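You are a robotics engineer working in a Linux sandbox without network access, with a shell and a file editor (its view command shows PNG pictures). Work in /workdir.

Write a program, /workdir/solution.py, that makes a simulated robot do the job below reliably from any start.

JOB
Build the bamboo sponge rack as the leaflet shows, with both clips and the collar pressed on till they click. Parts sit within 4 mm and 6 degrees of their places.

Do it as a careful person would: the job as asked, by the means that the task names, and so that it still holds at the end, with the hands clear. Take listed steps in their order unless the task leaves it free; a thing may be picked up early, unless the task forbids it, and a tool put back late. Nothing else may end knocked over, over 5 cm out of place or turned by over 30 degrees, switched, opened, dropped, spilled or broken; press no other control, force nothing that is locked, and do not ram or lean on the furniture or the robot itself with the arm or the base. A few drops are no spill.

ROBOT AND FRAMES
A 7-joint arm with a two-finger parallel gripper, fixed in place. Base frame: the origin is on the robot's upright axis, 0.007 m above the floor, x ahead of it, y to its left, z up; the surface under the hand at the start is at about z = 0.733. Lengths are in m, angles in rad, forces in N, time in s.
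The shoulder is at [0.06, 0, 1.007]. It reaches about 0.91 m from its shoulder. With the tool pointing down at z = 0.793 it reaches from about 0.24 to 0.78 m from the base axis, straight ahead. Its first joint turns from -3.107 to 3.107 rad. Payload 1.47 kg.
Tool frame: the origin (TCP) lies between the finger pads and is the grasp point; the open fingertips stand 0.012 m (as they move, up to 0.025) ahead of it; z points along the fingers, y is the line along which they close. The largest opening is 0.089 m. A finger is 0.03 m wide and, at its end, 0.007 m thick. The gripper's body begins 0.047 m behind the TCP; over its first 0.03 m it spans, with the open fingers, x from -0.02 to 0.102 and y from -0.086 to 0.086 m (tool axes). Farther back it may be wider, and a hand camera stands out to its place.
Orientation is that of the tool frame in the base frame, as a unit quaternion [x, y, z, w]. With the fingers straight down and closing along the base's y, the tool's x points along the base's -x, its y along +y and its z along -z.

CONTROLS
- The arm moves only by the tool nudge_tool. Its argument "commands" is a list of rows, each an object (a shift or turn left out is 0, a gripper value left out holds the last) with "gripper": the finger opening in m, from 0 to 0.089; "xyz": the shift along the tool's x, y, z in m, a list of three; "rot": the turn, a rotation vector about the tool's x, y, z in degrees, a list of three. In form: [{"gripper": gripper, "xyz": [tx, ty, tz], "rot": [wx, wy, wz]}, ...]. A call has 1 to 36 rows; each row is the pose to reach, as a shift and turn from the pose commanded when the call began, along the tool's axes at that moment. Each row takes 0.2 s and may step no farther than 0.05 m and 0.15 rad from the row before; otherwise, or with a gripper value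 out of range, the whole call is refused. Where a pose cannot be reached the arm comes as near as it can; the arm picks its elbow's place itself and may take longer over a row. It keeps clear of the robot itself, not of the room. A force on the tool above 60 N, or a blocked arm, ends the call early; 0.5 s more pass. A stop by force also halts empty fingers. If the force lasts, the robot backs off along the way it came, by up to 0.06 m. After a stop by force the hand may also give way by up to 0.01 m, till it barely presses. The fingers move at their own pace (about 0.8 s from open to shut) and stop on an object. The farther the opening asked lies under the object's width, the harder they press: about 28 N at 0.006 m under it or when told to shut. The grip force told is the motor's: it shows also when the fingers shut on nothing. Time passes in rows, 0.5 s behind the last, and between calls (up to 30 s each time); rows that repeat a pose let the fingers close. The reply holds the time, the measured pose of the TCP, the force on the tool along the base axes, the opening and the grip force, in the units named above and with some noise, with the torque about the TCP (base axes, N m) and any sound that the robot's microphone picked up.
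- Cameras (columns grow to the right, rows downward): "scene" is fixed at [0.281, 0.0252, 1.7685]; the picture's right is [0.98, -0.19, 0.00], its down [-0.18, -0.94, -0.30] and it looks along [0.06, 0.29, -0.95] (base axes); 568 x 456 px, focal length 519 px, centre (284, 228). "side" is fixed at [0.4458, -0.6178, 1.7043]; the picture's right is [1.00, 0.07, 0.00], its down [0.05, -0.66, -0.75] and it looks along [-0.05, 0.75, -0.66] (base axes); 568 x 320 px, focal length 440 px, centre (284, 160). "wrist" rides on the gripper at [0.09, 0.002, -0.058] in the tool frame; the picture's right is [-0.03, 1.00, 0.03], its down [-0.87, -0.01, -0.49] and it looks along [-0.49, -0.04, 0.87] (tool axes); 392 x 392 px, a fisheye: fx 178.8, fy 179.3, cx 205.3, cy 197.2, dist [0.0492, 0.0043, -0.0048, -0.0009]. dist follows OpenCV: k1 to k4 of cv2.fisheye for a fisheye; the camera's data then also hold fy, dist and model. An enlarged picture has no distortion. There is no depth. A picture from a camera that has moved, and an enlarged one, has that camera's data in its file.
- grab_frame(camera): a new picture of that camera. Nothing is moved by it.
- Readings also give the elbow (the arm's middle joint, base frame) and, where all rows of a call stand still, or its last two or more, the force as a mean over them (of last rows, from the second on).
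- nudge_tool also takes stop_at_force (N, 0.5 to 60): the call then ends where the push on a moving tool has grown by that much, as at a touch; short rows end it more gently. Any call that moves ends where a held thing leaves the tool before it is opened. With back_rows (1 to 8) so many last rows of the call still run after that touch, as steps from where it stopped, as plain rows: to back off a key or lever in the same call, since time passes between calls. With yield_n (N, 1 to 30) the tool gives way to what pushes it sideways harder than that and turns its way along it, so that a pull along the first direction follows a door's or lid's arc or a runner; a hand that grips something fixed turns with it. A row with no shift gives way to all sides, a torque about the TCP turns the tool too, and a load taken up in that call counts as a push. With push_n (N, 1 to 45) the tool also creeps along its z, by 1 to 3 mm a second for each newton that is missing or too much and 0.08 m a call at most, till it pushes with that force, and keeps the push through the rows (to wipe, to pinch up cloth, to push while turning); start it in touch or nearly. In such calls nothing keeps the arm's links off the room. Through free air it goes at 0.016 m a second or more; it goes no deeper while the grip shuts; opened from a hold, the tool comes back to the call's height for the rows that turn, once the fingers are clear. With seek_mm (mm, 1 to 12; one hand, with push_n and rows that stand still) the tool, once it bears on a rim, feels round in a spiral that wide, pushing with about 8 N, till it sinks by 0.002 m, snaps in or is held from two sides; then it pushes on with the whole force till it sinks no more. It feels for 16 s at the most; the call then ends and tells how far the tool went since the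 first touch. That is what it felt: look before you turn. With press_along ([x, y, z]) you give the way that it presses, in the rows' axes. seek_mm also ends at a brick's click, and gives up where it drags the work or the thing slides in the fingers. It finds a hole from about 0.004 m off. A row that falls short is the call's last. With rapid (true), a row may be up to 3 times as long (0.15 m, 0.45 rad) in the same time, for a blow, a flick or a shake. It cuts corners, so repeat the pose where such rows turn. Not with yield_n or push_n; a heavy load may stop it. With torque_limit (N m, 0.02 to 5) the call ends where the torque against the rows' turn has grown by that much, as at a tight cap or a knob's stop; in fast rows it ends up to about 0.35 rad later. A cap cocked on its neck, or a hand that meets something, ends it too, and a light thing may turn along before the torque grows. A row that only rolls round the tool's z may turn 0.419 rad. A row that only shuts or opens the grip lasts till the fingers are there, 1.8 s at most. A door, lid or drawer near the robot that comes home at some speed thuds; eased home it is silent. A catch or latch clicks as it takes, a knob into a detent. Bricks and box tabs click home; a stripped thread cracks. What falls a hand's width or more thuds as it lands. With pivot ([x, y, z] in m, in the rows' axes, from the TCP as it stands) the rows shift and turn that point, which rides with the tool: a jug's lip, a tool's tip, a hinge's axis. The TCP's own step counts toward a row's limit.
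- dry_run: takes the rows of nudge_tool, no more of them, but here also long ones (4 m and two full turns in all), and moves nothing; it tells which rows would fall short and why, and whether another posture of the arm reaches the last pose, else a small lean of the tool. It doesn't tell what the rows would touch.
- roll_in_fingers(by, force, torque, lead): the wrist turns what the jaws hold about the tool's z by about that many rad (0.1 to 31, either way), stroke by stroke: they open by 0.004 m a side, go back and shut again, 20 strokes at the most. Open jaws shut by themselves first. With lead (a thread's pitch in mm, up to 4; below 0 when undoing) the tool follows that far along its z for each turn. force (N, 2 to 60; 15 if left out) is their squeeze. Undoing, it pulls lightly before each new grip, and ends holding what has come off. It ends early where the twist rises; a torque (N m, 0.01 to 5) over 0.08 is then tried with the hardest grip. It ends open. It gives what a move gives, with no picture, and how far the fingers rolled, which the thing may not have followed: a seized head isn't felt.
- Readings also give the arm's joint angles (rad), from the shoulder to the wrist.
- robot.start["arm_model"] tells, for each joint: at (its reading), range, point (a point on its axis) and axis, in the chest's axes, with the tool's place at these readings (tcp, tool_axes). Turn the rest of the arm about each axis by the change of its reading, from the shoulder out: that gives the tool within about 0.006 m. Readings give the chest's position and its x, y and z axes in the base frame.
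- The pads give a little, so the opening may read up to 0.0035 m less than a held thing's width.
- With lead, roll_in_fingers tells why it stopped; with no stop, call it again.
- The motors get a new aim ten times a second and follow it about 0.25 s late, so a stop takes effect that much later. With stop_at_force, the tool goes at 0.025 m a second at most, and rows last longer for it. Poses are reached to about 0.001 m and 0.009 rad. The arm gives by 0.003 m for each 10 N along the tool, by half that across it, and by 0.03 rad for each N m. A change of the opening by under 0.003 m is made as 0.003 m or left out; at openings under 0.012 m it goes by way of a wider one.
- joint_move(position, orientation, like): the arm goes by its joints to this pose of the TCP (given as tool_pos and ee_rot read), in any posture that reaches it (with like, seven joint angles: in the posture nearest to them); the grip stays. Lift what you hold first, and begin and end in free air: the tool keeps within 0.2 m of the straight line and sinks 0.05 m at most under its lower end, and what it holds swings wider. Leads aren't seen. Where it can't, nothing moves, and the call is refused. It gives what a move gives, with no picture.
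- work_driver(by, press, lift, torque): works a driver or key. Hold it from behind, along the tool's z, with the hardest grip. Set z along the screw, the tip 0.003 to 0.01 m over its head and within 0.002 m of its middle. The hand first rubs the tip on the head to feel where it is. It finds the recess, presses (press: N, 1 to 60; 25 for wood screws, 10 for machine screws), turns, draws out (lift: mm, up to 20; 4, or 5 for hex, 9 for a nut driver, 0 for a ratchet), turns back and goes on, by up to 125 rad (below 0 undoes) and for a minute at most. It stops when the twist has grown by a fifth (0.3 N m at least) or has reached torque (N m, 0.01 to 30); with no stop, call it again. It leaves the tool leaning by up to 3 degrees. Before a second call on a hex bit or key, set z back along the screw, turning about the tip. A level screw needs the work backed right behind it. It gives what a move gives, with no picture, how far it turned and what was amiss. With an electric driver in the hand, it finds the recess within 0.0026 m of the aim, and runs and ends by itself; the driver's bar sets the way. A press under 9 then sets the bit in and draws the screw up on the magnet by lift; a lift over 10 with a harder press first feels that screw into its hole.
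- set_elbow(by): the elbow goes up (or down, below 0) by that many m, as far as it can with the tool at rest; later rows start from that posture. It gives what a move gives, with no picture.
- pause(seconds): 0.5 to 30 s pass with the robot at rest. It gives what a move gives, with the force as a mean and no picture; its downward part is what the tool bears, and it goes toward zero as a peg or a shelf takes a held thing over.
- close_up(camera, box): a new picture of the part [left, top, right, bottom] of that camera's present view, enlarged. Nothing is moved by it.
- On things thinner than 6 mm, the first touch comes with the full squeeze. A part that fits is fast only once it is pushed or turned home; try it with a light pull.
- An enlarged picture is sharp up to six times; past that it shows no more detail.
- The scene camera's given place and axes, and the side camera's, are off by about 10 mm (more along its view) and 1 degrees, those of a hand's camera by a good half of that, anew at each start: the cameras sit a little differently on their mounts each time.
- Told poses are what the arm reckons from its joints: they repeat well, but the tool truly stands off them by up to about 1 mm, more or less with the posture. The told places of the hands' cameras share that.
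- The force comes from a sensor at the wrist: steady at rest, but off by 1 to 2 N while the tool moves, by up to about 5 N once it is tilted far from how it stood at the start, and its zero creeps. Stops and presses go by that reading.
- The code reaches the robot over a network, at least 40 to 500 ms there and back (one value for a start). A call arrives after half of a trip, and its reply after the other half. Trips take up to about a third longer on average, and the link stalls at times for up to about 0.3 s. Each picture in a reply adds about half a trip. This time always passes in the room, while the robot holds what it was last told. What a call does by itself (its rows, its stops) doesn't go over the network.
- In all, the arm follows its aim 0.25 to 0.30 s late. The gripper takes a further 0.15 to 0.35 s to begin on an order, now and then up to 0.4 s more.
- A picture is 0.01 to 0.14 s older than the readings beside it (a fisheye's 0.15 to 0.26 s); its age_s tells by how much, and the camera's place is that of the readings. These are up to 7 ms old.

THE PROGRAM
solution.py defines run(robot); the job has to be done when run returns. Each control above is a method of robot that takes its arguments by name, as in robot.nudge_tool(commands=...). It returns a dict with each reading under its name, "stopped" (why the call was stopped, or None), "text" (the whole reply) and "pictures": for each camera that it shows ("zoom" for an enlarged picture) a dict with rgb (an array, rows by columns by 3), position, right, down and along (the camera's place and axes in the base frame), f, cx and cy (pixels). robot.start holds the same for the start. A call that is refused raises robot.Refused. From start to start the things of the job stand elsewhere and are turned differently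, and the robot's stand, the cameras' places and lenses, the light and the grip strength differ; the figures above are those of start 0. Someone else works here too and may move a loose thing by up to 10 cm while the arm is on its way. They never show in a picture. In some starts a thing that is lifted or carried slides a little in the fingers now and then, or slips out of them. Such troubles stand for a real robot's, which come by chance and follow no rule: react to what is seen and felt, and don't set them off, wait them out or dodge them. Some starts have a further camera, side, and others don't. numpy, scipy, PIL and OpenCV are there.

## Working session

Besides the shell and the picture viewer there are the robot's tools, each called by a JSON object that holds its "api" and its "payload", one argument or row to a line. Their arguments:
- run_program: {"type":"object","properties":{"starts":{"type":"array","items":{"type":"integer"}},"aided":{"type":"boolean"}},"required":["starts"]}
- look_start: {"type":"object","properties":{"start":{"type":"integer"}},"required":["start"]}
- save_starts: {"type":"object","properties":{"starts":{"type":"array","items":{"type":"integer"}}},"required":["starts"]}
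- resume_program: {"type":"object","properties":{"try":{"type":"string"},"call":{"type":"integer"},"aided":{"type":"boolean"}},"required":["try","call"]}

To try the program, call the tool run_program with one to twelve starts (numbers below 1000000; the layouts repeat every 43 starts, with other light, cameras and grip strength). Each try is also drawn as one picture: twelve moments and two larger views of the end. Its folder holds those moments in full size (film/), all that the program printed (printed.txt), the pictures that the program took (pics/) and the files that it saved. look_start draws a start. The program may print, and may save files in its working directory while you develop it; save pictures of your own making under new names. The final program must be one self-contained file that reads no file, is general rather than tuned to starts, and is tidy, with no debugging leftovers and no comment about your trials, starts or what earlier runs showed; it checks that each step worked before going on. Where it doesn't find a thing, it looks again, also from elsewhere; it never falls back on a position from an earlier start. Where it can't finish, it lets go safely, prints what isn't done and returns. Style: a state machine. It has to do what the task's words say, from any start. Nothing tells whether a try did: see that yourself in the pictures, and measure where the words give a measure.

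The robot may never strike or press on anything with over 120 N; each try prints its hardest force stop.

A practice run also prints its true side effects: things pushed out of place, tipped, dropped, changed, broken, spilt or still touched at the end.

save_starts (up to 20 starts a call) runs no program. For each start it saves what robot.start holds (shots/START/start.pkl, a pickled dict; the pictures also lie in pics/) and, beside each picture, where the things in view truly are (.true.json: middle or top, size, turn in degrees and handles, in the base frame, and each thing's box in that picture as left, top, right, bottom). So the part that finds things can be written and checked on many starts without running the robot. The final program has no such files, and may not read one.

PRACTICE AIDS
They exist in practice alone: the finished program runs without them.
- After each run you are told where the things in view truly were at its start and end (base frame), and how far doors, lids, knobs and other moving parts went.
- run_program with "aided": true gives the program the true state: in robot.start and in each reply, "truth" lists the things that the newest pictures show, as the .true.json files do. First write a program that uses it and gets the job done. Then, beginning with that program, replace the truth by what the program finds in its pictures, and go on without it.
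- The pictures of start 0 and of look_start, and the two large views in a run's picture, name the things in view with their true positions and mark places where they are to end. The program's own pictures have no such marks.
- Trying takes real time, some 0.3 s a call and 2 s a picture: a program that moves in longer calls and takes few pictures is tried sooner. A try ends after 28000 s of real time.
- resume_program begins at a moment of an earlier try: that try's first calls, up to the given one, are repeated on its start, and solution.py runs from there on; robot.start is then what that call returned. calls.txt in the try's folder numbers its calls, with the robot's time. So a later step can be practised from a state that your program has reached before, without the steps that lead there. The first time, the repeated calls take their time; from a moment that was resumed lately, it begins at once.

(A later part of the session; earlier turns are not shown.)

```bash
cd /workdir && cat src/e_arm.py src/f_find.py
```

```text
# ---------------------------------------------------------------------------------------- the arm

WIDEST = 0.089
ROUGH_TABLE = 0.74


class Trouble(Exception):
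    """A step did not work out; the job goes on from a fresh look."""


def fingertip(opening):
    """How far the fingertips stand ahead of the TCP."""
    return float(np.sqrt(0.055 ** 2 - (0.0355 - (WIDEST - opening) / 2) ** 2) - 0.03)


def finger_shape(opening):
    """The fingers' outline as the wrist camera sees it, in the tool frame."""
    shape = Shape(1.0)
    tip, pad = fingertip(opening) / MM, opening / 2 / MM
    chains = [[(15.1, 2.2, -1.7), (15.1, 7.2, -1.7), (15.1, 7.2, -14)],
              [(13, 0, -1.7), (-14.7, 0, -1.7), (-14.7, 0, -31)]]
    for side, chain in itertools.product((-1, 1), chains):
        corners = np.add(chain, (0, pad, tip)) * (1, side, 1)
        for a, b in zip(corners, corners[1:]):
            shape.line(a, b, X, X)
        shape.fill((-14, side * (pad + 1), tip - 30), (14, side * (pad + 7), tip - 3))
    return shape.done(1)


def hand_solid(opening, mount):
    """The hand in the tool frame; with a mount, its camera too."""
    tip, pad = fingertip(opening) / MM, opening / 2 / MM
    boxes = [[(-22, -45, -77), (22, 45, -47)], [(-39, -53, -150), (39, 53, -77)],
             [(-66, -22, -145), (-39, 22, -90)], [(-47, -47, -290), (47, 47, -150)]]
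    steps = [(0, 16, 7.2), (16, 38, 11.5), (38, 46, 20), (46, 56, 34), (56, tip + 100, max(42, 58 - pad))]
    for side, (near, far, thick) in itertools.product((-1, 1), steps):
        boxes.append([(-16, side * pad, tip - far), (16, side * (pad + thick), tip - near)])
    if mount is not None:
        lens = mount[:3, 3] / MM
        boxes += [[lens + (-13, -14, -38), lens + (27, 14, 12)], [(39, -8, -130), lens + (10, 8, -30)]]
    return Solid.of_corners(np.array(boxes) * MM)


def limb_solid(points):
    """Upper arm, forearm and wrist, from the points on the joints' axes."""
    frames, halves = [], []
    for a, b, radius in ((0, 3, 0.075), (3, 5, 0.065), (5, 6, 0.05)):
        way = points[b] - points[a]
        frames.append(pose(points[a] + way / 2, turn_onto(Z, way)))
        halves.append((radius, radius, np.linalg.norm(way) / 2 + (0.05 if b < 6 else 0)))
    return Solid(frames, halves)


def pointing_down(yaw, lean=0.0):
    """The tool's axes with its x (the camera's side) at the yaw, leaning about its y."""
    return (pose(turn=yaw * Z) @ pose(turn=np.pi * X) @ pose(turn=lean * Y))[:3, :3]


class Arm:
    """Moves the robot and takes its pictures."""

    def __init__(self, robot):
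        self.robot, self.reading = robot, robot.start
        self.kinematics = Kinematics(robot.start)
        self.aim = pose(robot.start["tool_pos"], self.kinematics.tool[:3, :3])
        self.frames = {name: robot.grab_frame(camera=name)["pictures"][name] for name in ("scene", "wrist")}
        self.mount = inverse(self.aim) @ camera_pose(self.frames["wrist"])
        self.errors = {"scene": np.eye(4), "wrist": np.eye(4)}    # each camera's true pose in its told one
        self.steady, self.clicked = True, False

    @property
    def joints(self):
        return np.array(self.reading["joint angles"])

    @property
    def opening(self):
        return float(np.clip(self.reading["grip_width"], 0, WIDEST))

    @property
    def force(self):
        return np.array(self.reading.get("mean force", self.reading["ft_force"]))

    @property
    def tool(self):
        return pose(self.reading["tool_pos"], Rotation.from_quat(self.reading["ee_rot"]).as_matrix())

    def _note(self, reply, steady):
        self.reading, self.steady = reply, steady
        self.clicked |= "click" in reply["text"].lower()

    def glide(self, goal, pace=0.04, touch=None):
        """Moves straight to the goal, `pace` metres a row; tells whether it got there without a stop."""
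        while True:
            step = inverse(self.aim) @ goal
            shift, turn = step[:3, 3], turn_of(step)
            count = 1 + int(max(np.linalg.norm(shift) / pace, np.linalg.norm(turn) / min(0.13, 8 * pace)))
            shares = np.minimum(np.arange(1, count + 3) / count, 1)[:36]
            rows = [{"xyz": (share * shift).tolist(), "rot": np.degrees(share * turn).tolist()} for share in shares]
            guard = {"stop_at_force": float(touch)} if touch else {}
            self._note(self.robot.nudge_tool(commands=rows, **guard), steady=True)
            share = shares[-1]
            if self.reading["stopped"]:
                share = carry(inverse(self.aim), self.tool[:3, 3]) @ shift / max(shift @ shift, 1e-9)
                self.steady = False
            self.aim = self.aim @ pose(share * shift, np.clip(share, 0, 1) * turn)
            astray = distance(self.aim, self.tool) > 0.02 or "out of reach" in self.reading["text"]
            if astray:
                self.aim = self.tool
            if astray or self.reading["stopped"]:
                return False
            if share == 1:
                return True

    def move(self, goal, pace=0.04):
        if not self.glide(goal, pace):
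            raise Trouble("the arm was held up")

    def swing(self, goal, joints):
        """Moves by the joints to a pose, in a given posture."""
        try:
            reply = self.robot.joint_move(position=goal[:3, 3].tolist(), like=joints.tolist(),
                                          orientation=Rotation.from_matrix(goal[:3, :3]).as_quat().tolist())
        except self.robot.Refused as refusal:
            if np.abs(joints - self.joints).max() < 0.4:
                raise Trouble(f"the arm cannot go there: {refusal}") from refusal
            halfway = (joints + self.joints) / 2
            self.swing(self.kinematics.forward(halfway[None])[0][0], halfway)
            self.swing(goal, joints)
            return
        self._note(reply, steady=False)
        self.aim = goal
        if reply["stopped"] or distance(goal, self.tool) > 0.005:
            self.aim = self.tool
            raise Trouble("the arm was held up")

    def grip(self, opening):
        row = {"gripper": float(np.clip(opening, 0, WIDEST))}
        self._note(self.robot.nudge_tool(commands=[row] * 4), steady=True)

    def rest(self):
        self._note(self.robot.pause(seconds=0.5), steady=True)

    def body(self, joints):
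        """The whole arm in a posture."""
        tools, _, points = self.kinematics.forward(joints[None])
        return Solid.union([limb_solid(points[0]), hand_solid(self.opening, self.mount).at(tools[0])])

    def _close_up(self, name, low, high):
        data = self.frames[name]
        corners = np.array(list(itertools.product(*zip(low, high))))
        if data.get("model") == "fisheye":
            corners = cv2.fisheye.distortPoints(corners[None], np.eye(3), np.array(data["dist"], float))[0]
        pixels = corners * (data["f"], data.get("fy", data["f"])) + (data["cx"], data["cy"])
        box = np.clip(np.sort(pixels, axis=0)[1:3] + [[-2], [2]], 0, data["rgb"].shape[1::-1])
        return self.robot.close_up(camera=name, box=box.round().astype(int).ravel().tolist())["pictures"]["zoom"]

    def _mosaic(self, name, low, high, tiles):
        """One picture of a window, given in tangents, pieced together from close-ups."""
        need = (high - low) / self.frames[name]["rgb"].shape[1::-1]
        counts = np.ceil(tiles * need / need.max() - 0.2).clip(1).astype(int)
        focal = float((counts / need).min())
        cuts = [np.linspace(0, size, n + 1).astype(int) for size, n in zip((high - low) * focal, counts)]
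        rgb = np.zeros((cuts[1][-1], cuts[0][-1], 3), np.uint8)
        for (left, right), (top, bottom) in itertools.product(*[zip(cut, cut[1:]) for cut in cuts]):
            left, top = max(0, left - 6), max(0, top - 6)
            corner = low + np.divide((left, top), focal)
            tile = self._close_up(name, corner, low + np.divide((right, bottom), focal))
            ratio = tile["f"] / focal
            warp = np.c_[ratio * np.eye(2), corner * tile["f"] + (tile["cx"], tile["cy"]) + (ratio - 1) / 2]
            piece = cv2.warpAffine(tile["rgb"].astype(np.float32), warp, (int(right - left), int(bottom - top)),
                                   flags=cv2.INTER_CUBIC | cv2.WARP_INVERSE_MAP, borderMode=cv2.BORDER_REPLICATE)
            place = rgb[top:bottom, left:right]
            shared = place.any(2)
            place[:] = np.clip(piece * (place[shared].sum(0) + 1) / (piece[shared].sum(0) + 1), 0, 255).round()
        return {**tile, "rgb": rgb, "f": focal, "cx": -low[0] * focal, "cy": -low[1] * focal}

    def look(self, name, points, margin=0.01, tiles=1):
        """A list with a close view of the points; it is empty if the camera does not have them in view."""
        data = self.frames[name]
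        told = self.aim @ self.mount if name == "wrist" else camera_pose(data)
        field = (np.array([(0, 0), data["rgb"].shape[1::-1]]) - (data["cx"], data["cy"])) / data["f"]
        local = carry(inverse(told @ self.errors[name]), points)
        depth = np.maximum(local[:, 2:], 0.02)
        low = np.clip(((local[:, :2] - margin) / depth).min(0), *field.clip(-1.1, 1.1))
        high = np.clip(((local[:, :2] + margin) / depth).max(0), *field.clip(-1.1, 1.1))
        if (high - low).min() * data["f"] < 16:
            return []
        if not self.steady:
            self.rest()
        picture = self._mosaic(name, low, high, tiles) if tiles > 1 else self._close_up(name, low, high)
        told = camera_pose(picture)
        if name == "scene":
            return [View(picture, told @ self.errors[name], self.body(self.joints))]
        tool = told @ inverse(self.mount)
        hand = hand_solid(self.opening, None).at(tool)
        return [View(picture, told @ self.errors[name], Solid(hand.frames, hand.halves + 0.4 * MM), tool)]


# --------------------------------------------------------------------------------- finding things

class Chart:
    """A view's edges, sorted by direction, and its colours, laid out on a level plane about a cell."""

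    def __init__(self, view, shape, cell, half, grain):
        self.view, self.shape, self.cell, self.grain = view, shape, cell, grain
        self.half, self.border = np.ceil(np.divide(half, grain)).astype(int), int(1.3 * shape.radius / grain)
        reach = self.half + self.border
        xs, ys = [(np.arange(-2 * n, 2 * n + 2) - 0.5) * grain / 2 for n in reach]
        spots = carry(cell, np.stack([*np.meshgrid(xs, ys), np.zeros((len(ys), len(xs)))], -1))
        self.pixels = view.project(spots).astype(np.float32)
        du, dv = [cv2.remap(slope, self.pixels, None, cv2.INTER_LINEAR) for slope in view.slopes]
        rise = np.sqrt((du ** 2 + dv ** 2).sum(2))
        rise = np.maximum(rise - 0.8 * view.faint, 0) * (rise > 0.7 * cv2.dilate(rise, np.ones((3, 3))))
        gy, gx = [du * d[..., :1] + dv * d[..., 1:] for d in np.gradient(self.pixels, axis=(0, 1))]
        double = np.arctan2(2 * (gx * gy).sum(2), (gx ** 2 - gy ** 2).sum(2))
        self.edges = []
        for k in range(12):
            layer = rise / (rise + view.faint) * np.clip(4 * np.cos(double - k * np.pi / 6) - 2.5, 0, 1)
            layer = cv2.dilate(layer.astype(np.float32), np.ones((2, 2)))[1::2, 1::2]
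            self.edges.append((100 * (layer - 0.5 * cv2.blur(layer, (7, 7)))).astype(np.int16))

    def match(self, tint, attitudes, count):
        """The best few (score, pose) of a shape whose origin lies in the cell, in any of the attitudes."""
        colour = (100 * cv2.remap(self.view.tinted(tint), self.pixels[::2, ::2], None, cv2.INTER_LINEAR)).astype(np.int16)
        eye = carry(inverse(self.cell), self.view.eye)
        columns, rows = 2 * self.half + 1
        best, which = np.full((rows, columns), -1, np.float32), np.zeros((rows, columns), int)

        def flat(points):
            return (eye[:2] + (points - eye)[:, :2] * eye[2] / (eye[2] - points[:, 2:])) / self.grain

        def mean_under(spots, layers):
            total = np.zeros((rows, columns), np.int16)
            spots = np.clip(np.round(spots).astype(int), -self.border, self.border) + self.border
            for (u, v), layer in zip(spots.tolist(), layers):
                total += layer[v:v + rows, u:u + columns]
            return total * np.float32(0.01 / len(spots))

        body = 0.85 * self.shape.skin[:20]
        for number, attitude in enumerate(attitudes):
            points, tangents = self.shape.edges_from(carry(inverse(attitude), eye))
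            spots = flat(carry(attitude, points))
            ways = flat(carry(attitude, points + MM * tangents)) - spots
            bins = np.round(np.arctan2(ways[:, 0], -ways[:, 1]) * 12 / np.pi).astype(int) % 12
            shares = np.cumsum((np.bincount(bins)[bins] + 3.0) ** -0.6)
            some = np.searchsorted(shares, (np.arange(80) + 0.5) / 80 * shares[-1])
            score = mean_under(spots[some], [self.edges[k] for k in bins[some]])
            score *= np.minimum(1, 0.1 + 1.3 * mean_under(flat(carry(attitude, body)), itertools.repeat(colour)))
            which[score > best] = number
            np.maximum(best, score, out=best)
        peaks = np.argwhere((best == cv2.dilate(best, np.ones((7, 7)))) & (best > 0.08))
        peaks = sorted(peaks.tolist(), key=lambda peak: -best[peak[0], peak[1]])[:count]
        return [(float(best[v, u]), self.cell @ shifted(attitudes[which[v, u]], [*((u, v) - self.half) * self.grain, 0]))
                for v, u in peaks]


def yawed(turn, degrees):
    return [pose(turn=np.radians(angle) * Z) @ pose(turn=turn) for angle in degrees]


def along_sight(view, frame):
    """Axes for shifts: two level ones, and the line of sight scaled to a rise of one."""
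    sight = view.eye - frame[:3, 3]
    return np.array([X, Y, sight / sight[2]]).T


def find_fixture(view, shape, tint, guess, half, degrees, heights, grain):
    """The best pose and fit of a large level thing within `half` metres of the guess."""
    shifts = along_sight(view, guess)
    leads = []
    for height in heights:
        chart = Chart(view, shape, shifted(guess, height * shifts[:, 2]), (half, half), grain)
        leads += chart.match(tint, yawed(0 * X, degrees), 2)
    fits = []
    for _, lead in sorted(leads, key=lambda lead: -lead[0])[:4]:
        spread = np.array([grain, grain, 0.015 * distance(view.camera, lead), 0.012, 0.012, 0.015])
        lead, _ = fit_pose(shape, lead, [view], spread, shifts=along_sight(view, lead), tries=60)
        fits.append(fit_pose(shape, lead, [view], spread * [0.5, 0.5, 0.5, 1, 1, 0.5], shifts=along_sight(view, lead)))
    return max(fits, key=lambda found: found[1].support, default=(guess, Fit(None, 0.0, 0, None)))


def find_fingers(view, shape):
    """The pose and fit of the fingers in a view whose camera is not yet calibrated."""
    axes, spread = view.camera[:3, :3], [0.003, 0.003, 0.005, 0.01, 0.01, 0.01]
    offsets = itertools.product((-8, 0, 8), (-8, 0, 8), (-24, -12, 0, 12, 24))
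    leads = [fit_pose(shape, shifted(view.tool, axes @ offset * MM), [view], spread, shifts=axes, tries=60)
             for offset in offsets]
    return fit_pose(shape, max(leads, key=lambda lead: lead[1].support * lead[1].count)[0], [view], spread, shifts=axes)


def levelled(frame):
    return pose(frame[:3, 3], np.arctan2(frame[1, 0], frame[0, 0]) * Z)


def calibrate(bases, hands):
    """The rack's pose, the parts' scale, the wrist camera's error and the misfit in pixels.

    `bases` holds (view, pose of the base as fitted at the usual scale), `hands` (view, fingers' shape, fitted pose).
    """
    shape = base_shape().done(USUAL_SCALE)
    guess = levelled(bases[0][1])

    def rack(values):
        return guess @ pose(values[:3], values[3] * Z)

    def misses(values):
        sized = rack(values) @ np.diag([1 + values[4]] * 3 + [1])
        out = [values[5:8] / 0.004, values[8:11] / 0.008]
        for view, points, fitted, true in ([(view, shape.points[::10], at, sized) for view, at in bases]
                                           + [(view, hand.points[::2], at, view.tool) for view, hand, at in hands]):
            seen = view.project(carry(fitted, points))
            front = inverse(view.camera @ pose(values[5:8], values[8:11]))
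            out.append((view.pixels(carry(front @ true, points)) - seen)[view.holds(seen)].ravel())
        return np.concatenate(out)

    solved = least_squares(misses, np.zeros(11), x_scale=0.01)
    values = solved.x
    return rack(values), USUAL_SCALE * (1 + values[4]), pose(values[5:8], values[8:11]), float(np.std(solved.fun))
```

```bash
cd /workdir && cat src/g_world.py src/h_move.py src/k_job.py dev_collect.py
```

```text
# -------------------------------------------------------------------------------------- the world

WORK_AREA = ((-500, -190), (440, 230))      # in the rack's millimetres
GRAIN = 1.6 * MM

Find = namedtuple("Find", "pose sure count")
Find.__doc__ = "A part's fitted pose, how sure that is from 0 to 1, and how many edge points were in view."
SURENESS = operator.attrgetter("sure")


class World:
    """The rack's base, what stands around it, and the parts."""

    def __init__(self, rack, scale):
        self.rack, self.scale = rack, scale
        self.base, self.board = base_shape().done(scale), board_shape().done(scale)
        self.level, self.table = rack[2, 3], rack[2, 3] - BOARD * scale * MM
        self.kinds = catalogue(scale)
        self.parts = [Part(kind) for kind in self.kinds.values() for _ in range(kind.count)]
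        table = Solid([pose((*rack[:2, 3], self.table - 0.1))], [(2, 2, 0.1)])
        self.ground = Solid.union([self.base.solid.at(rack), self.board.solid.at(rack), table])
        self.leaflet = NOTHING

    def spot(self, x, y, z=0.0):
        """A point given in the rack's millimetres."""
        return carry(self.rack, np.array([x, y, z]) * self.scale * MM)

    def known(self, but=()):
        return [part for part in self.parts if part.pose is not None and part not in but]

    def solid(self, but=()):
        return Solid.union([self.ground, self.leaflet, *[part.solid for part in self.known(but)]])

    def screen(self, but=()):
        """What may hide a part; the ground is taken a little lower, so as not to bury one."""
        return Solid.union([self.ground.at(pose(-2 * MM * Z)), *[part.solid for part in self.known(but)]])

    def floor(self, points):
        """The height of the table, the board or the base's plate under each point."""
        x, y, _ = carry(inverse(self.rack), points).T / (self.scale * MM)
        on_board, on_base = (np.abs(x) < 389) & (np.abs(y - 9.5) < 149), (np.abs(x) < 150) & (np.abs(y) < 86)
        return self.table + (BOARD * on_board + PLATE * on_base) * self.scale * MM

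    def laid(self, kind, frame, sight=Z):
        """The pose in which a part comes to rest when it is let down along a line of sight."""
        for _ in range(3):
            points = carry(frame, np.concatenate([kind.shape.points, 0.97 * kind.shape.skin]))
            x, y, _ = (points - frame[:3, 3]).T
            rise, *tilt = linprog([1, 0, 0], np.c_[-np.ones(len(x)), -y, x], points[:, 2] - self.floor(points),
                                  bounds=[(None, None), (-0.2, 0.2), (-0.2, 0.2)]).x
            frame = shifted(turned(frame, (*tilt, 0)), rise * sight)
        return frame

    def register(self, view):
        """Corrects a wide view's camera by where it shows the base and the board."""
        front, span = inverse(view.camera) @ self.rack, view.eye[2] - self.level

        def in_camera(values):
            return pose(values[:3], values[3:]) @ front

        sights = [Sight(view, shape, in_camera, self.screen()) for shape in (self.base, self.board)]
        fit = fit_edges(sights, [MM] * 3 + [MM / span] * 2 + [0.003])
        view.camera = self.rack @ inverse(in_camera(fit.values))
        return fit

    def find_leaflet(self, views):
        """Places the leaflet; unseen, it is taken to stand close behind the board."""
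        shape = leaflet_shape().done(1)
        usual = pose(self.spot(0, 235, -BOARD), self.rack[:3, :3])
        best, support = usual @ pose(-0.04 * Y), 0.3
        for view in views:
            chart = Chart(view, shape, usual, (0.18, 0.08), 0.002)
            for _, lead in chart.match("white", yawed(0 * X, np.arange(-20, 20, 0.7)), 2):
                found, fit = fit_pose(shape, lead, [view], [0.003, 0.003, 0.002, 0.01, 0.001, 0.01])
                if fit.support > support and fit.count > 100:
                    best, support = found, fit.support
        self.leaflet = shape.solid.at(best)
        return best, support

    def refit(self, part, guess, views, spread, **options):
        """A part's pose fitted near a guess, and how sure that is, from 0 to 1."""
        kind, screen = part.kind, self.screen(but=[part])
        found, fit = fit_pose(kind.shape, guess, views, spread, screen, **options)
        tints = [0.0]
        for view in views:
            points = carry(found, kind.shape.skin)
            pixels = view.project(points)
            hidden = Solid.union([screen, view.blind, kind.shape.solid.at(found)]).hides(points, view.eye)
            columns, rows = pixels[view.holds(pixels) & ~hidden].round().astype(int).T
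            tints += list(view.tinted(kind.tint)[rows, columns])
        seen = min(1.0, fit.count / (0.2 * len(kind.shape.points)))
        return Find(kind.squared(found), fit.support * min(1.0, 1.5 * np.mean(tints)) * seen, fit.count)

    def grounded(self, part, find, views, shifts):
        """The find with the part at rest on the ground, unless the pictures speak against that."""
        rested = self.refit(part, self.laid(part.kind, find.pose, shifts[:, 2]), views,
                            [MM, MM, 0.3 * MM, 0.003, 0.003, 0.02], shifts=shifts, turns=np.eye(3))
        return rested._replace(sure=max(rested.sure, find.sure)) if rested.sure > 0.8 * find.sure else find

    def _leads(self, kind, rest, view, area):
        """Rough poses of a kind of part, lying in one way, that one view suggests."""
        lying = carry(pose(turn=rest.turn), kind.shape.corners)
        height = lying[:, 2].max()
        grain = GRAIN * max(1.0, (height / 0.025) ** 0.5)
        step = np.degrees(1.7 * grain / np.linalg.norm(lying[:, :2], axis=1).max()) if rest.turn[0] != 0.44 else 30
        attitudes = yawed(rest.turn, np.arange(0, rest.span, step))
        half = np.clip(1.2 * grain * (view.eye[2] - self.level) / height, 0.02, 0.16)
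        low, high = np.array(area) * self.scale * MM
        counts = np.ceil((high - low) / (2 * half))
        leads = []
        for index in np.ndindex(*counts.astype(int)):
            cell = self.rack @ pose((*low + (high - low) * np.add(index, 0.5) / counts, height - 0.004))
            if view.holds(view.project(cell[:3, 3]), -half * view.focal / distance(view.camera, cell)):
                chart = Chart(view, kind.shape, cell, (high - low) / counts / 2, grain)
                leads += chart.match(kind.tint, attitudes, 12)
        return sorted(leads, key=lambda lead: -lead[0])

    def _follow_up(self, part, lead, view, views):
        """The best fit near a lead, also trying the part slid along itself and turned over."""
        size = np.abs(part.kind.shape.corners).max(0)
        lying = np.abs(lead[2, :3]) @ size
        turns = np.minimum(0.12, 0.005 / np.maximum(size[[1, 2, 0]], size[[2, 0, 1]]))
        if lying > 0.04:
            turns *= np.maximum(np.abs(lead[2, :3]), 0.3)

        def near(guess):
            spread = [1.3 * GRAIN, 1.3 * GRAIN, 0.004, *turns]
            return self.refit(part, guess, views, spread, shifts=along_sight(view, guess), tries=60)

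        best = max(near(lead), near(self.laid(part.kind, lead, along_sight(view, lead)[:, 2])), key=SURENESS)
        for slide in (0, 8, -8, 18, -18, 8, -8) if size.max() > 0.06 else (0,):
            if best.sure > 0.2:
                best = max(best, near(best.pose @ pose(slide * MM * np.eye(3)[size.argmax()])), key=SURENESS)
        if best.sure > 0.3:
            over = near(best.pose @ pose(turn=np.pi * X))
            if (over.sure - 0.3) * over.count > (1 + 0.06 * best.pose[2, 2]) * (best.sure - 0.3) * best.count:
                best = over
            best = self.grounded(part, best, views, along_sight(view, best.pose))
        return best

    def recheck(self, part, views):
        """Follows a loose part that the views should show, or notes that it is gone."""
        shifts = along_sight(views[0], part.pose)
        find = self.refit(part, part.pose, views, [1.2 * MM] * 3 + [0.015] * 3, shifts=shifts)
        if find.count > 0.2 * len(part.kind.shape.points):
            if find.sure > 0.5:
                find = self.grounded(part, find, views, shifts)
            else:
                find = self._follow_up(part, part.pose, views[0], views)
            part.pose = find.pose if find.sure > 0.33 else None
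        return find

    def search(self, kind, lookouts, views, rests, area=WORK_AREA):
        """Looks for the lost parts of a kind in some of the views, and checks what it finds against all."""
        lost = [part for part in self.parts if part.kind is kind and part.pose is None]
        self.log = []
        if not lost:
            return
        finds, tried = [], []

        def take(least):
            for find in sorted(finds, key=SURENESS, reverse=True):
                if lost and find.sure > least and -0.003 < kind.shape.solid.at(find.pose).gap(self.solid()) < 0.006:
                    if all(distance(find.pose, part.pose) > 0.005 for part in self.known()):
                        lost.pop().pose = find.pose
                        self.log.append((find.sure, len(tried) / 100, find.pose, True))

        for rest, view in itertools.product(rests, lookouts):
            most = len(tried) + 3 + 3 * len(lost)
            for _, lead in self._leads(kind, rest, view, area) if lost else ():
                body = kind.shape.solid.at(shifted(lead, 0.004 * along_sight(view, lead)[:, 2]))
                if not lost or len(tried) == most:
                    break
                if body.gap(self.solid()) > -0.006 and sum(body.gap(other) < -0.004 for other in tried[-6:]) < 2:
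                    tried.append(body)
                    finds.append(self._follow_up(lost[0], lead, view, views))
                    take(0.52)
        take(0.42)


# ----------------------------------------------------------------------------------------- routes

HEADROOM = 0.18     # above the board; no part stands as high


class Mover:
    """Takes the arm, and what it carries, from place to place clear of all that is known."""

    def __init__(self, arm, world):
        self.arm, self.world = arm, world
        self.held, self.hold = None, None       # the part in the fingers, and its pose in the tool frame

    def load(self):
        """The hand and what it carries, in the tool frame."""
        carried = self.held.kind.shape.solid.at(self.hold) if self.held else NOTHING
        return Solid.union([hand_solid(self.arm.opening, self.arm.mount), carried])

    def _is_clear(self, start, end, obstacles):
        """Whether a swing comes no nearer to anything than a safe gap, or than it is at its ends."""
        tools, _, points = self.arm.kinematics.forward(np.linspace(start, end, 12 + int(8 * np.abs(end - start).max())))
        load = self.load()
        gaps = [Solid.union([load.at(tool), limb_solid(links)]).gap(obstacles) for tool, links in zip(tools, points)]
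        leeway = [gaps[k] + 0.15 * np.linalg.norm(tools[:, :2, 3] - tools[k, :2, 3], axis=1) for k in (0, -1)]
        return bool((gaps > np.minimum(np.minimum(*leeway) - 2 * MM, 0.022)).all())

    def _raised(self, tool, joints, level):
        """Stops over a pose from which the load clears a level: straight over it, then drawn toward the robot."""
        rise = max(0.0, level - self.load().at(tool).corners()[:, 2].min())
        inward = unit((self.arm.kinematics.shoulder - tool[:3, 3]) * (1, 1, 0))
        stops = np.array([shifted(tool, rise * Z + way * inward) for way in (0, 0.03, 0.07, 0.12, 0.18)])
        postures, room = self.arm.kinematics.follow(stops, joints)
        return [(stop, posture) for stop, posture, free in zip(stops, postures, room) if free > 0.01]

    def travel(self, goal, joints=None):
        """Goes to the goal, over everything with an empty hand, and as low as is clear with a part."""
        arm, world = self.arm, self.world
        if joints is None:
            (joints,), (room,) = arm.kinematics.solve(goal[None])
            if room < 0.01:
                raise Trouble("that is out of the arm's reach")
        obstacles = world.solid(but=[self.held])
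        low = (0.0, 0.05, 0.09, 0.13) if self.held and len(world.known()) == len(world.parts) else ()
        for height in (*low, HEADROOM, HEADROOM + 0.05, HEADROOM + 0.11):
            outs, ins = [[stop for stop in self._raised(tool, posture, world.level + height)
                          if self._is_clear(posture, stop[1], obstacles)]
                         for tool, posture in ((arm.aim, arm.joints), (goal, joints))]
            for route in itertools.product(outs[:3], ins[:3]):
                if self._is_clear(route[0][1], route[1][1], obstacles):
                    for stop, posture in (*route, (goal, joints)):
                        if not np.allclose(stop, arm.aim, atol=1e-4) or np.abs(posture - arm.joints).max() > 0.2:
                            arm.swing(stop, posture)
                    return
        raise Trouble("there is no clear way for the arm")

    def view(self, point, span, yaws, leans=(25, 15, 35, 5, 45)):
        """Aims the wrist camera at a point from `span` away, at the first yaw and lean (degrees) in reach."""
        arm, world = self.arm, self.world
        goals = []
        for yaw, lean in itertools.product(yaws, leans):
            tool = pose(turn=world.rack[:3, :3] @ pointing_down(*np.radians([yaw, lean])))
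            sight = (tool @ arm.mount)[:3, 2]
            tool = shifted(tool, point - carry(tool @ arm.mount, span * Z))
            short = world.level + HEADROOM - self.load().at(tool).corners()[:, 2].min()
            goals.append(shifted(tool, max(0.0, short) * sight / sight[2]))
        for goal, joints, room in zip(goals, *arm.kinematics.solve(np.array(goals), swivels=(0.0,))):
            if room > 2 * JOINT_ROOM and arm.body(joints).gap(world.leaflet) > 0.025:
                self.travel(goal, joints)
                return True
        return False

    def stand_aside(self):
        """Takes the arm out of the scene camera's sight of the board."""
        arm, middle = self.arm, self.world.rack[:3, 3]
        shoulder = arm.kinematics.shoulder
        ahead = np.arctan2(*(middle - shoulder)[1::-1])
        area = carry(pose(middle, ahead * Z), list(itertools.product(np.linspace(-0.22, 0.22, 8),
                                                                     np.linspace(-0.52, 0.52, 18), [0])))
        goals = np.array([pose(carry(pose(shoulder, bearing * Z), (out, 0, 0.02)), pointing_down(bearing + side))
                          for bearing in ahead + np.radians([-75, -60, -45, 45, 60, 75])
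                          for out in (0.3, 0.4) for side in (-QUARTER, QUARTER)])
        postures, room = arm.kinematics.solve(goals, swivels=(0.0,))
        hidden = np.array([arm.body(joints).hides(area, np.array(arm.frames["scene"]["position"])).mean()
                           for joints in postures])
        costs = 10 * hidden + 0.1 * np.abs(postures - arm.joints).max(1) + 0.3 * postures[:, 0] ** 2
        for best in np.argsort(costs + 100 * (room < 2 * JOINT_ROOM))[:8]:
            with contextlib.suppress(Trouble):
                return self.travel(goals[best], postures[best])


# ---------------------------------------------------------------------------------------- the job

def sight_base(arm, middle):
    """The base as the scene camera has it: the close view and the pose there."""
    shape = base_shape().done(USUAL_SCALE)
    whole, = arm.look("scene", [middle], 0.6)
    rough, _ = find_fixture(whole, shape, "dark", pose(middle), 0.35, range(0, 360, 3), (-0.03, 0, 0.03), 0.003)
    for view in arm.look("scene", carry(rough, shape.corners), 0.03):
        yaws = [end + off for end in (0, 180) for off in range(-4, 5)]
        found, fit = find_fixture(view, shape, "dark", levelled(rough), 0.02, yaws, (-0.015, 0, 0.015), 0.0015)
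        print('scene base', fit.support)
        if fit.support > 0.4:
            return view, found
    raise Trouble("the rack's base is not to be seen")


def gauge_base(arm, mover):
    """Wrist views of the base from three sides, each with the pose fitted in it."""
    shape, guess = base_shape().done(USUAL_SCALE), mover.world.rack
    sides = [((160, 140, 120), (5, 15, 25)), ((80, 60, 100), (25, 35, 15)), ((0, 20, -20), (5, 15, 25))]
    bases = []
    for yaws, leans in sides[::-1 if arm.joints[6] > 0 else 1]:
        if not mover.view(guess[:3, 3], 0.31, yaws, leans):
            continue
        view, = arm.look("wrist", carry(guess, shape.corners), 0.015 if bases else 0.04, tiles=2)
        found, fit = find_fixture(view, shape, "dark", guess, 0.06, range(-4, 5), np.arange(-2, 3) * 0.011, 0.002)
        print('wrist base', fit.support)
        if fit.support > 0.35:
            guess = levelled(found)
            bases.append((view, found))
    if len(bases) < 2:
        raise Trouble("the wrist camera does not find the rack's base")
    return bases


def gauge_fingers(arm):
    """Wrist views of the fingers at two openings, each with their shape and fitted pose."""
    hands = []
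    for opening in (0.03, 0.07):
        arm.grip(opening)
        shape = finger_shape(arm.opening)
        view, = arm.look("wrist", carry(arm.aim, shape.points), 0.02)
        view.blind = NOTHING
        found, fit = find_fingers(view, shape)
        print('fingers', fit.support, fit.values.round(4))
        if fit.support > 0.45:
            hands.append((view, shape, found))
    arm.grip(WIDEST)
    if not hands:
        raise Trouble("the wrist camera does not find the fingers")
    return hands


import pickle,time
def pack(o):
    if isinstance(o,View): return dict(rgb=o.rgb,f=o.focal,cx=o.centre[0]+.5,cy=o.centre[1]+.5,camera=o.camera,blind=(o.blind.frames,o.blind.halves),tool=o.tool)
    if isinstance(o,(list,tuple)): return [pack(x) for x in o]
    if isinstance(o,dict): return {k:pack(x) for k,x in o.items()}
    if isinstance(o,Shape): return None
    return o
def run(robot):
    np.set_printoptions(precision=4,suppress=True,linewidth=170)
    t0=time.time(); arm=Arm(robot); cam=camera_pose(arm.frames['scene']); D={}
    middle=cam[:3,3]+cam[:3,2]*(ROUGH_TABLE+.012-cam[2,3])/cam[2,2]
    mover=Mover(arm,World(pose(middle),USUAL_SCALE)); mover.stand_aside()
    sv,Bs=sight_base(arm,middle)
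    B=levelled(shifted(Bs,along_sight(sv,Bs)[:,2]*(middle[2]-Bs[2,3])))
    W=mover.world=World(B,USUAL_SCALE)
    D['scene']=arm.look('scene',[W.spot(x,y) for x in(-530,480) for y in(-220,280)],0,tiles=3)
    D['leaflet']=arm.look('scene',[W.spot(x,y,z) for x in (-290,280) for y,z in((180,0),(460,270))],.0,tiles=2)
    bases=gauge_base(arm,mover); hands=gauge_fingers(arm)
    rack,scale,err,rms=calibrate(bases,hands); print('cal',rack[:3,3]*1e3,np.degrees(turn_of(rack))[2].round(2),round(scale*310,1),err[:3,3]*1e3,np.degrees(turn_of(err)),rms)
    arm.errors['wrist']=err; D.update(scene_base=sv,Bs=Bs,bases=bases,hands=hands,rack=rack,scale=scale,err=err,mount=arm.mount)
    W=mover.world=World(rack,scale); D['wrist']=[]
    for x in (-310,0,290):
        print(mover.view(W.spot(x,10),.36,(90,60,120,0,180,30,150)),end=' ')
        D['wrist']+=arm.look('wrist',[W.spot(x+dx,y) for dx in(-230,230) for y in (-210,250)],.0,tiles=2)
    pickle.dump(pack(D),open('data.pkl','wb')); print('total',time.time()-t0)
```

```bash
cd /workdir && cat off.py tab.py t7.py build.sh mont.py; ls; ls /tmp/leaf*; python3 tab.py 0 16 18
```

```text
"""offline helpers: loads the current src and recorded data"""
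import glob,pickle,time,sys,json
for _f in sorted(glob.glob('/workdir/src/*.py')): exec(compile(open(_f).read(),_f,'exec'))
from mont import mont
np.set_printoptions(precision=2,suppress=True,linewidth=170)
def unpack(o):
    if isinstance(o,dict) and 'rgb' in o and 'blind' in o:
        v=View(o,o['camera'],Solid(*o['blind'])); v.tool=o.get('tool'); v.opening=o.get('opening'); return v
    if isinstance(o,dict): return {k:unpack(x) for k,x in o.items()}
    if isinstance(o,list): return [unpack(x) for x in o]
    return o
def load(path): return unpack(pickle.load(open(path,'rb')))
def draw(view,items,k=2,screen=NOTHING,colours=[(255,0,255),(0,255,0),(255,255,0),(0,255,255)]):
    im=cv2.resize(view.rgb,None,fx=k,fy=k,interpolation=cv2.INTER_CUBIC).astype(float); im=(np.clip(im/np.percentile(im,99),0,1)**.7*255).astype('uint8')
    for n,(sh,T,*c) in enumerate(items):
        p,t=sh.edges_from(carry(np.linalg.inv(T),view.eye)); p=carry(T,p); p=p[carry(inverse(view.camera),p)[:,2]>.01]; p=p[~Solid.union([view.blind,screen]).hides(p,view.eye)]
        d=2 if k>=2 else 1
        for u in view.project(p):
            u=np.round((u+.5)*k-d/2).astype(int)
            if (u>=0).all(): im[u[1]:u[1]+d,u[0]:u[0]+d]=colours[c[0] if c else 0]
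    return im
import tab
RUNS=sorted(glob.glob('/workdir/runs/01[0-2]_start*/data.pkl'))
def number(path): return int(path.split('start')[1].split('/')[0])
def things(n):
    T={}
    for i in (n%43,n%43+43):
        L=tab.truth(i)[1]; z=[t for t in L if t['name']=='end panel'][0]['centre'][2]
        for t in L: T.setdefault((t['name'],round(t['centre'][0],2),round(t['centre'][1],2)),t)
    return list(T.values())
import pickle,json,numpy as np,sys
def truth(i):
    s=pickle.load(open(f'shots/{i}/start.pkl','rb'))
    T={}
    for c in s['pictures']:
        for t in json.load(open(f'shots/{i}/pics/000_{c}.true.json'))['things']:
            T[(t['name'],tuple(t.get('centre',t.get('top',[]))))]=t
    return s,list(T.values())
def base_of(T):
    B=[t for t in T if t['name']=='rack base']
    if B: return B[0]
    p=[t for t in T if t['name']=='end panel'][0]; k=p['size'][1]/.152
    a=np.radians(p['yaw']+180);R=np.array([[np.cos(a),-np.sin(a)],[np.sin(a),np.cos(a)]])
    c=np.array(p['centre'][:2])-R@np.array([.190,.0595])*k
    return dict(name='guess',centre=list(np.round([c[0],c[1],p['foot_top_z'][0]+.015],3).tolist()),yaw=(p['yaw']+360)%360-180,size=['guess',round(k,3)],foot_top_z=p['foot_top_z'])
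if __name__=='__main__':
  for i in map(int,sys.argv[1:]):
    s,T=truth(i)
    b=base_of(T)
    a=np.radians(b['yaw']);R=np.array([[np.cos(a),np.sin(a)],[-np.sin(a),np.cos(a)]])
    print(i,len(s['pictures']),np.round(s['tool_pos'],2),np.round(s['ee_rot'],1),'cam',np.round(s['pictures']['scene']['position'],2),'base',b['centre'],b['yaw'],b['size'],'shoulder',np.round(R@(np.array([.06,0])-b['centre'][:2]),2))
    o='   '
    for t in T:
        if t is b or t['name']=='rack parts board': continue
        if 'centre' not in t: print(t); continue
        p=np.round(1000*R@(np.array(t['centre'][:2])-b['centre'][:2])).astype(int)
        o+=f" {t['name'].split()[-1][:4] if 'holder' not in t['name'] else t['name'][:4]}({p[0]},{p[1]},z{round(1000*(t['foot_top_z'][0]-b['foot_top_z'][0]))}..{round(1000*(t['foot_top_z'][1]-b['foot_top_z'][0]))},{int((t['yaw']-b['yaw']+180)%360-180)}"+(f",T{t['tilt']}" if t['tilt'] and 'cloth' not in t['name'] else '')+")"
    print(o)
import os; os.environ['OMP_NUM_THREADS']=os.environ['OPENBLAS_NUM_THREADS']='1'
from off import *
cv2.setNumThreads(1)
def setup(r):
    D=load(r); hands=[]
    for (v,_,T),w in zip(D['hands'],(.03,.07)):
        sh=finger_shape(w); hands.append((v,sh,fit_pose(sh,T@pose(.0017*Z),[v],[.001]*3+[.01]*3)[0]))
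    rack,scale,err,rms=calibrate(D['bases'],hands); W=World(rack,scale)
    for v in D['wrist']: v.camera=v.camera@inverse(D['err'])@err
    v=D['scene_base']; Bs=D['Bs']
    T,f=fit_pose(W.base,shifted(Bs,(scale/.96-1)*(Bs[:3,3]-v.eye)),[v],[.001,.001,.005,.01,.01,.003],shifts=along_sight(v,Bs))
    V=D['scene']+D['wrist']; V[0].camera=rack@inverse(T)@v.camera
    F=[W.register(v) for v in V]; D['leaflet'][0].camera=V[0].camera
    return D,W,V,F
def one(r):
    n=number(r); D,W,V,F=setup(r); t=time.time(); L,s=W.find_leaflet(D['leaflet'])
    o=f"{n}"
    xs,ys=np.meshgrid(np.arange(-215,215,1.),np.arange(280,-5,-1.)); Lv=D['leaflet'][0]
    cv2.imwrite(f'/tmp/leaf{n}.png',cv2.remap(Lv.rgb,Lv.project(carry(L@pose(turn=np.radians(61)*X),np.stack([xs,ys,0*xs],-1)*MM)).astype('f'),None,cv2.INTER_CUBIC)[...,::-1])
    T=things(n)
    for k in W.kinds.values():
        t=time.time(); tall='panel' in k.name or 'brush h' in k.name; W.search(k,V[:1] if tall else V,V,k.rests[:2])
        C=np.array([x['centre'][:2] for x in T if x['name']==k.name])
        o+=f" {k.name[-5:]}[{time.time()-t:.0f}s]"+' '.join(f"{'' if a else 'x'}{s*100:.0f}/{sc*100:.0f}"+(f"T{np.degrees(np.arccos(P[2,2])):.0f}" if P[2,2]<.9995 else '')+(f"({e:.0f}mm)" if (e:=np.linalg.norm(C-P[:2,3],axis=1).min()*1e3)>3 and a else '') for s,sc,P,a in W.log[:k.count+1])
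    mont([draw(v,[(p.kind.shape,p.pose) for p in W.known()],2*700/max(v.rgb.shape)) for v in V],f'/tmp/det{n}.png',2,.6,False)
    return o
if __name__=='__main__':
    from multiprocessing import Pool
    R=[r for r in RUNS if len(sys.argv)<2 or str(number(r)) in sys.argv[1:]]
    with Pool(2) as p:
        for o in p.imap(one,R): print(o,flush=True)
#!/bin/bash
cd /workdir; cat src/*.py > solution.py
if [ "$1" = dev ]; then cat $2 >> solution.py; fi
python3 -m py_compile solution.py
import sys, numpy as np
from PIL import Image
def mont(files,out,cols=2,scale=1,gain=True):
    ims=[Image.open(f).convert('RGB') if isinstance(f,str) else Image.fromarray(f) for f in files]
    ims=[i.resize((int(i.width*scale),int(i.height*scale)),Image.LANCZOS) for i in ims]
    w=max(i.width for i in ims);h=max(i.height for i in ims)
    M=Image.new('RGB',(w*cols,h*((len(ims)+cols-1)//cols)))
    for k,i in enumerate(ims):
        if gain:
            a=np.asarray(i).astype(float); a=(np.clip(a/np.percentile(a,99.5),0,1)**0.8*255).astype('uint8'); i=Image.fromarray(a)
        M.paste(i,(w*(k%cols),h*(k//cols)))
    M.save(out)
if __name__=='__main__':
    mont(sys.argv[4:],sys.argv[1],int(sys.argv[2]),float(sys.argv[3]))
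__pycache__
build.sh
cal16.pkl
dev_collect.py
m1.py
m2.py
m3.py
m4.py
m5.py
meas.py
mont.py
off.py
pics
rect.py
runs
shots
solution.py
src
start0
t1.py
t2.py
t3.py
t4.py
t5.py
t6.py
t7.py
t8.py
t9.py
tab.py
xp.py
/tmp/leaf0.png
/tmp/leaf10.png
/tmp/leaf13.png
/tmp/leaf15.png
/tmp/leaf17.png
/tmp/leaf18.png
/tmp/leaf2.png
/tmp/leaf44.png
/tmp/leaf47.png
/tmp/leaf49.png
/tmp/leaf5.png
/tmp/leaf57.png
/tmp/leaf59.png
/tmp/leaf8.png
0 3 [0.14 0.4  1.09] [0. 1. 0. 0.] cam [0.28 0.03 1.77] base [0.396, 0.34, 0.76] -51.0 [0.302, 0.175, 0.031] shoulder [ 0.05 -0.48]
    pane(190,60,z0..136,-180) pane(238,59,z0..136,-180) slat(-190,8,z0..21,-90) slat(-231,8,z0..21,-90) slat(-251,80,z0..21,-90) slat(-421,-9,z-12..24,131,T6) rail(-332,6,z-1..18,-92) brus(309,107,z0..92,-64) scou(314,0,z0..41,-139) clip(121,-130,z0..15,-157) clip(51,-128,z0..15,-55) coll(248,-112,z0..17,-14)
16 3 [0.38 0.04 1.07] [ 0.  1. -0.  0.] cam [0.35 0.14 1.77] base [0.42, 0.428, 0.765] -47.0 ['guess', 0.974] shoulder [ 0.07 -0.56]
    pane(185,58,z0..133,-180) pane(233,59,z0..133,-180) slat(-163,-125,z0..21,1) slat(26,175,z-12..-3,177,T90) slat(-407,47,z-12..-3,102,T90) slat(-305,9,z0..21,-90) rail(-344,9,z-2..18,-90) brus(334,102,z0..90,178) scou(350,25,z0..40,-22) clip(62,-120,z0..15,-120) clip(193,-79,z0..15,29) coll(310,-95,z0..17,7)
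18 3 [0.03 0.47 1.02] [0. 1. 0. 0.] cam [0.35 0.18 1.85] base [0.483, 0.397, 0.768] -29.0 ['guess', 1.007] shoulder [-0.18 -0.55]
    pane(191,60,z0..138,-180) pane(240,60,z0..138,-180) slat(-174,17,z0..22,-88) slat(-234,12,z0..22,-90) slat(-275,12,z0..22,-90) slat(-317,12,z0..22,-90) rail(-367,134,z-5..18,-174) brus(331,119,z0..93,18) scou(292,22,z0..41,-77) clip(-41,-120,z0..16,138) clip(258,-198,z-12..4,91) coll(318,-70,z0..18,-1)
```

View /workdir/start0/pics/000_scene.png

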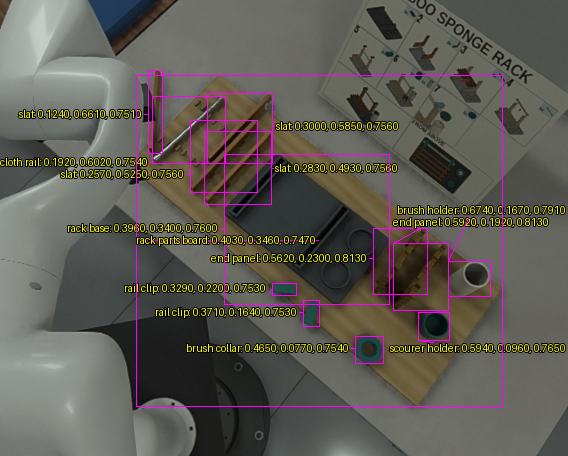

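```bash
cd /workdir && python3 mont.py /tmp/m.png 4 1 /tmp/leaf*.png
```

```text
(no output)
```

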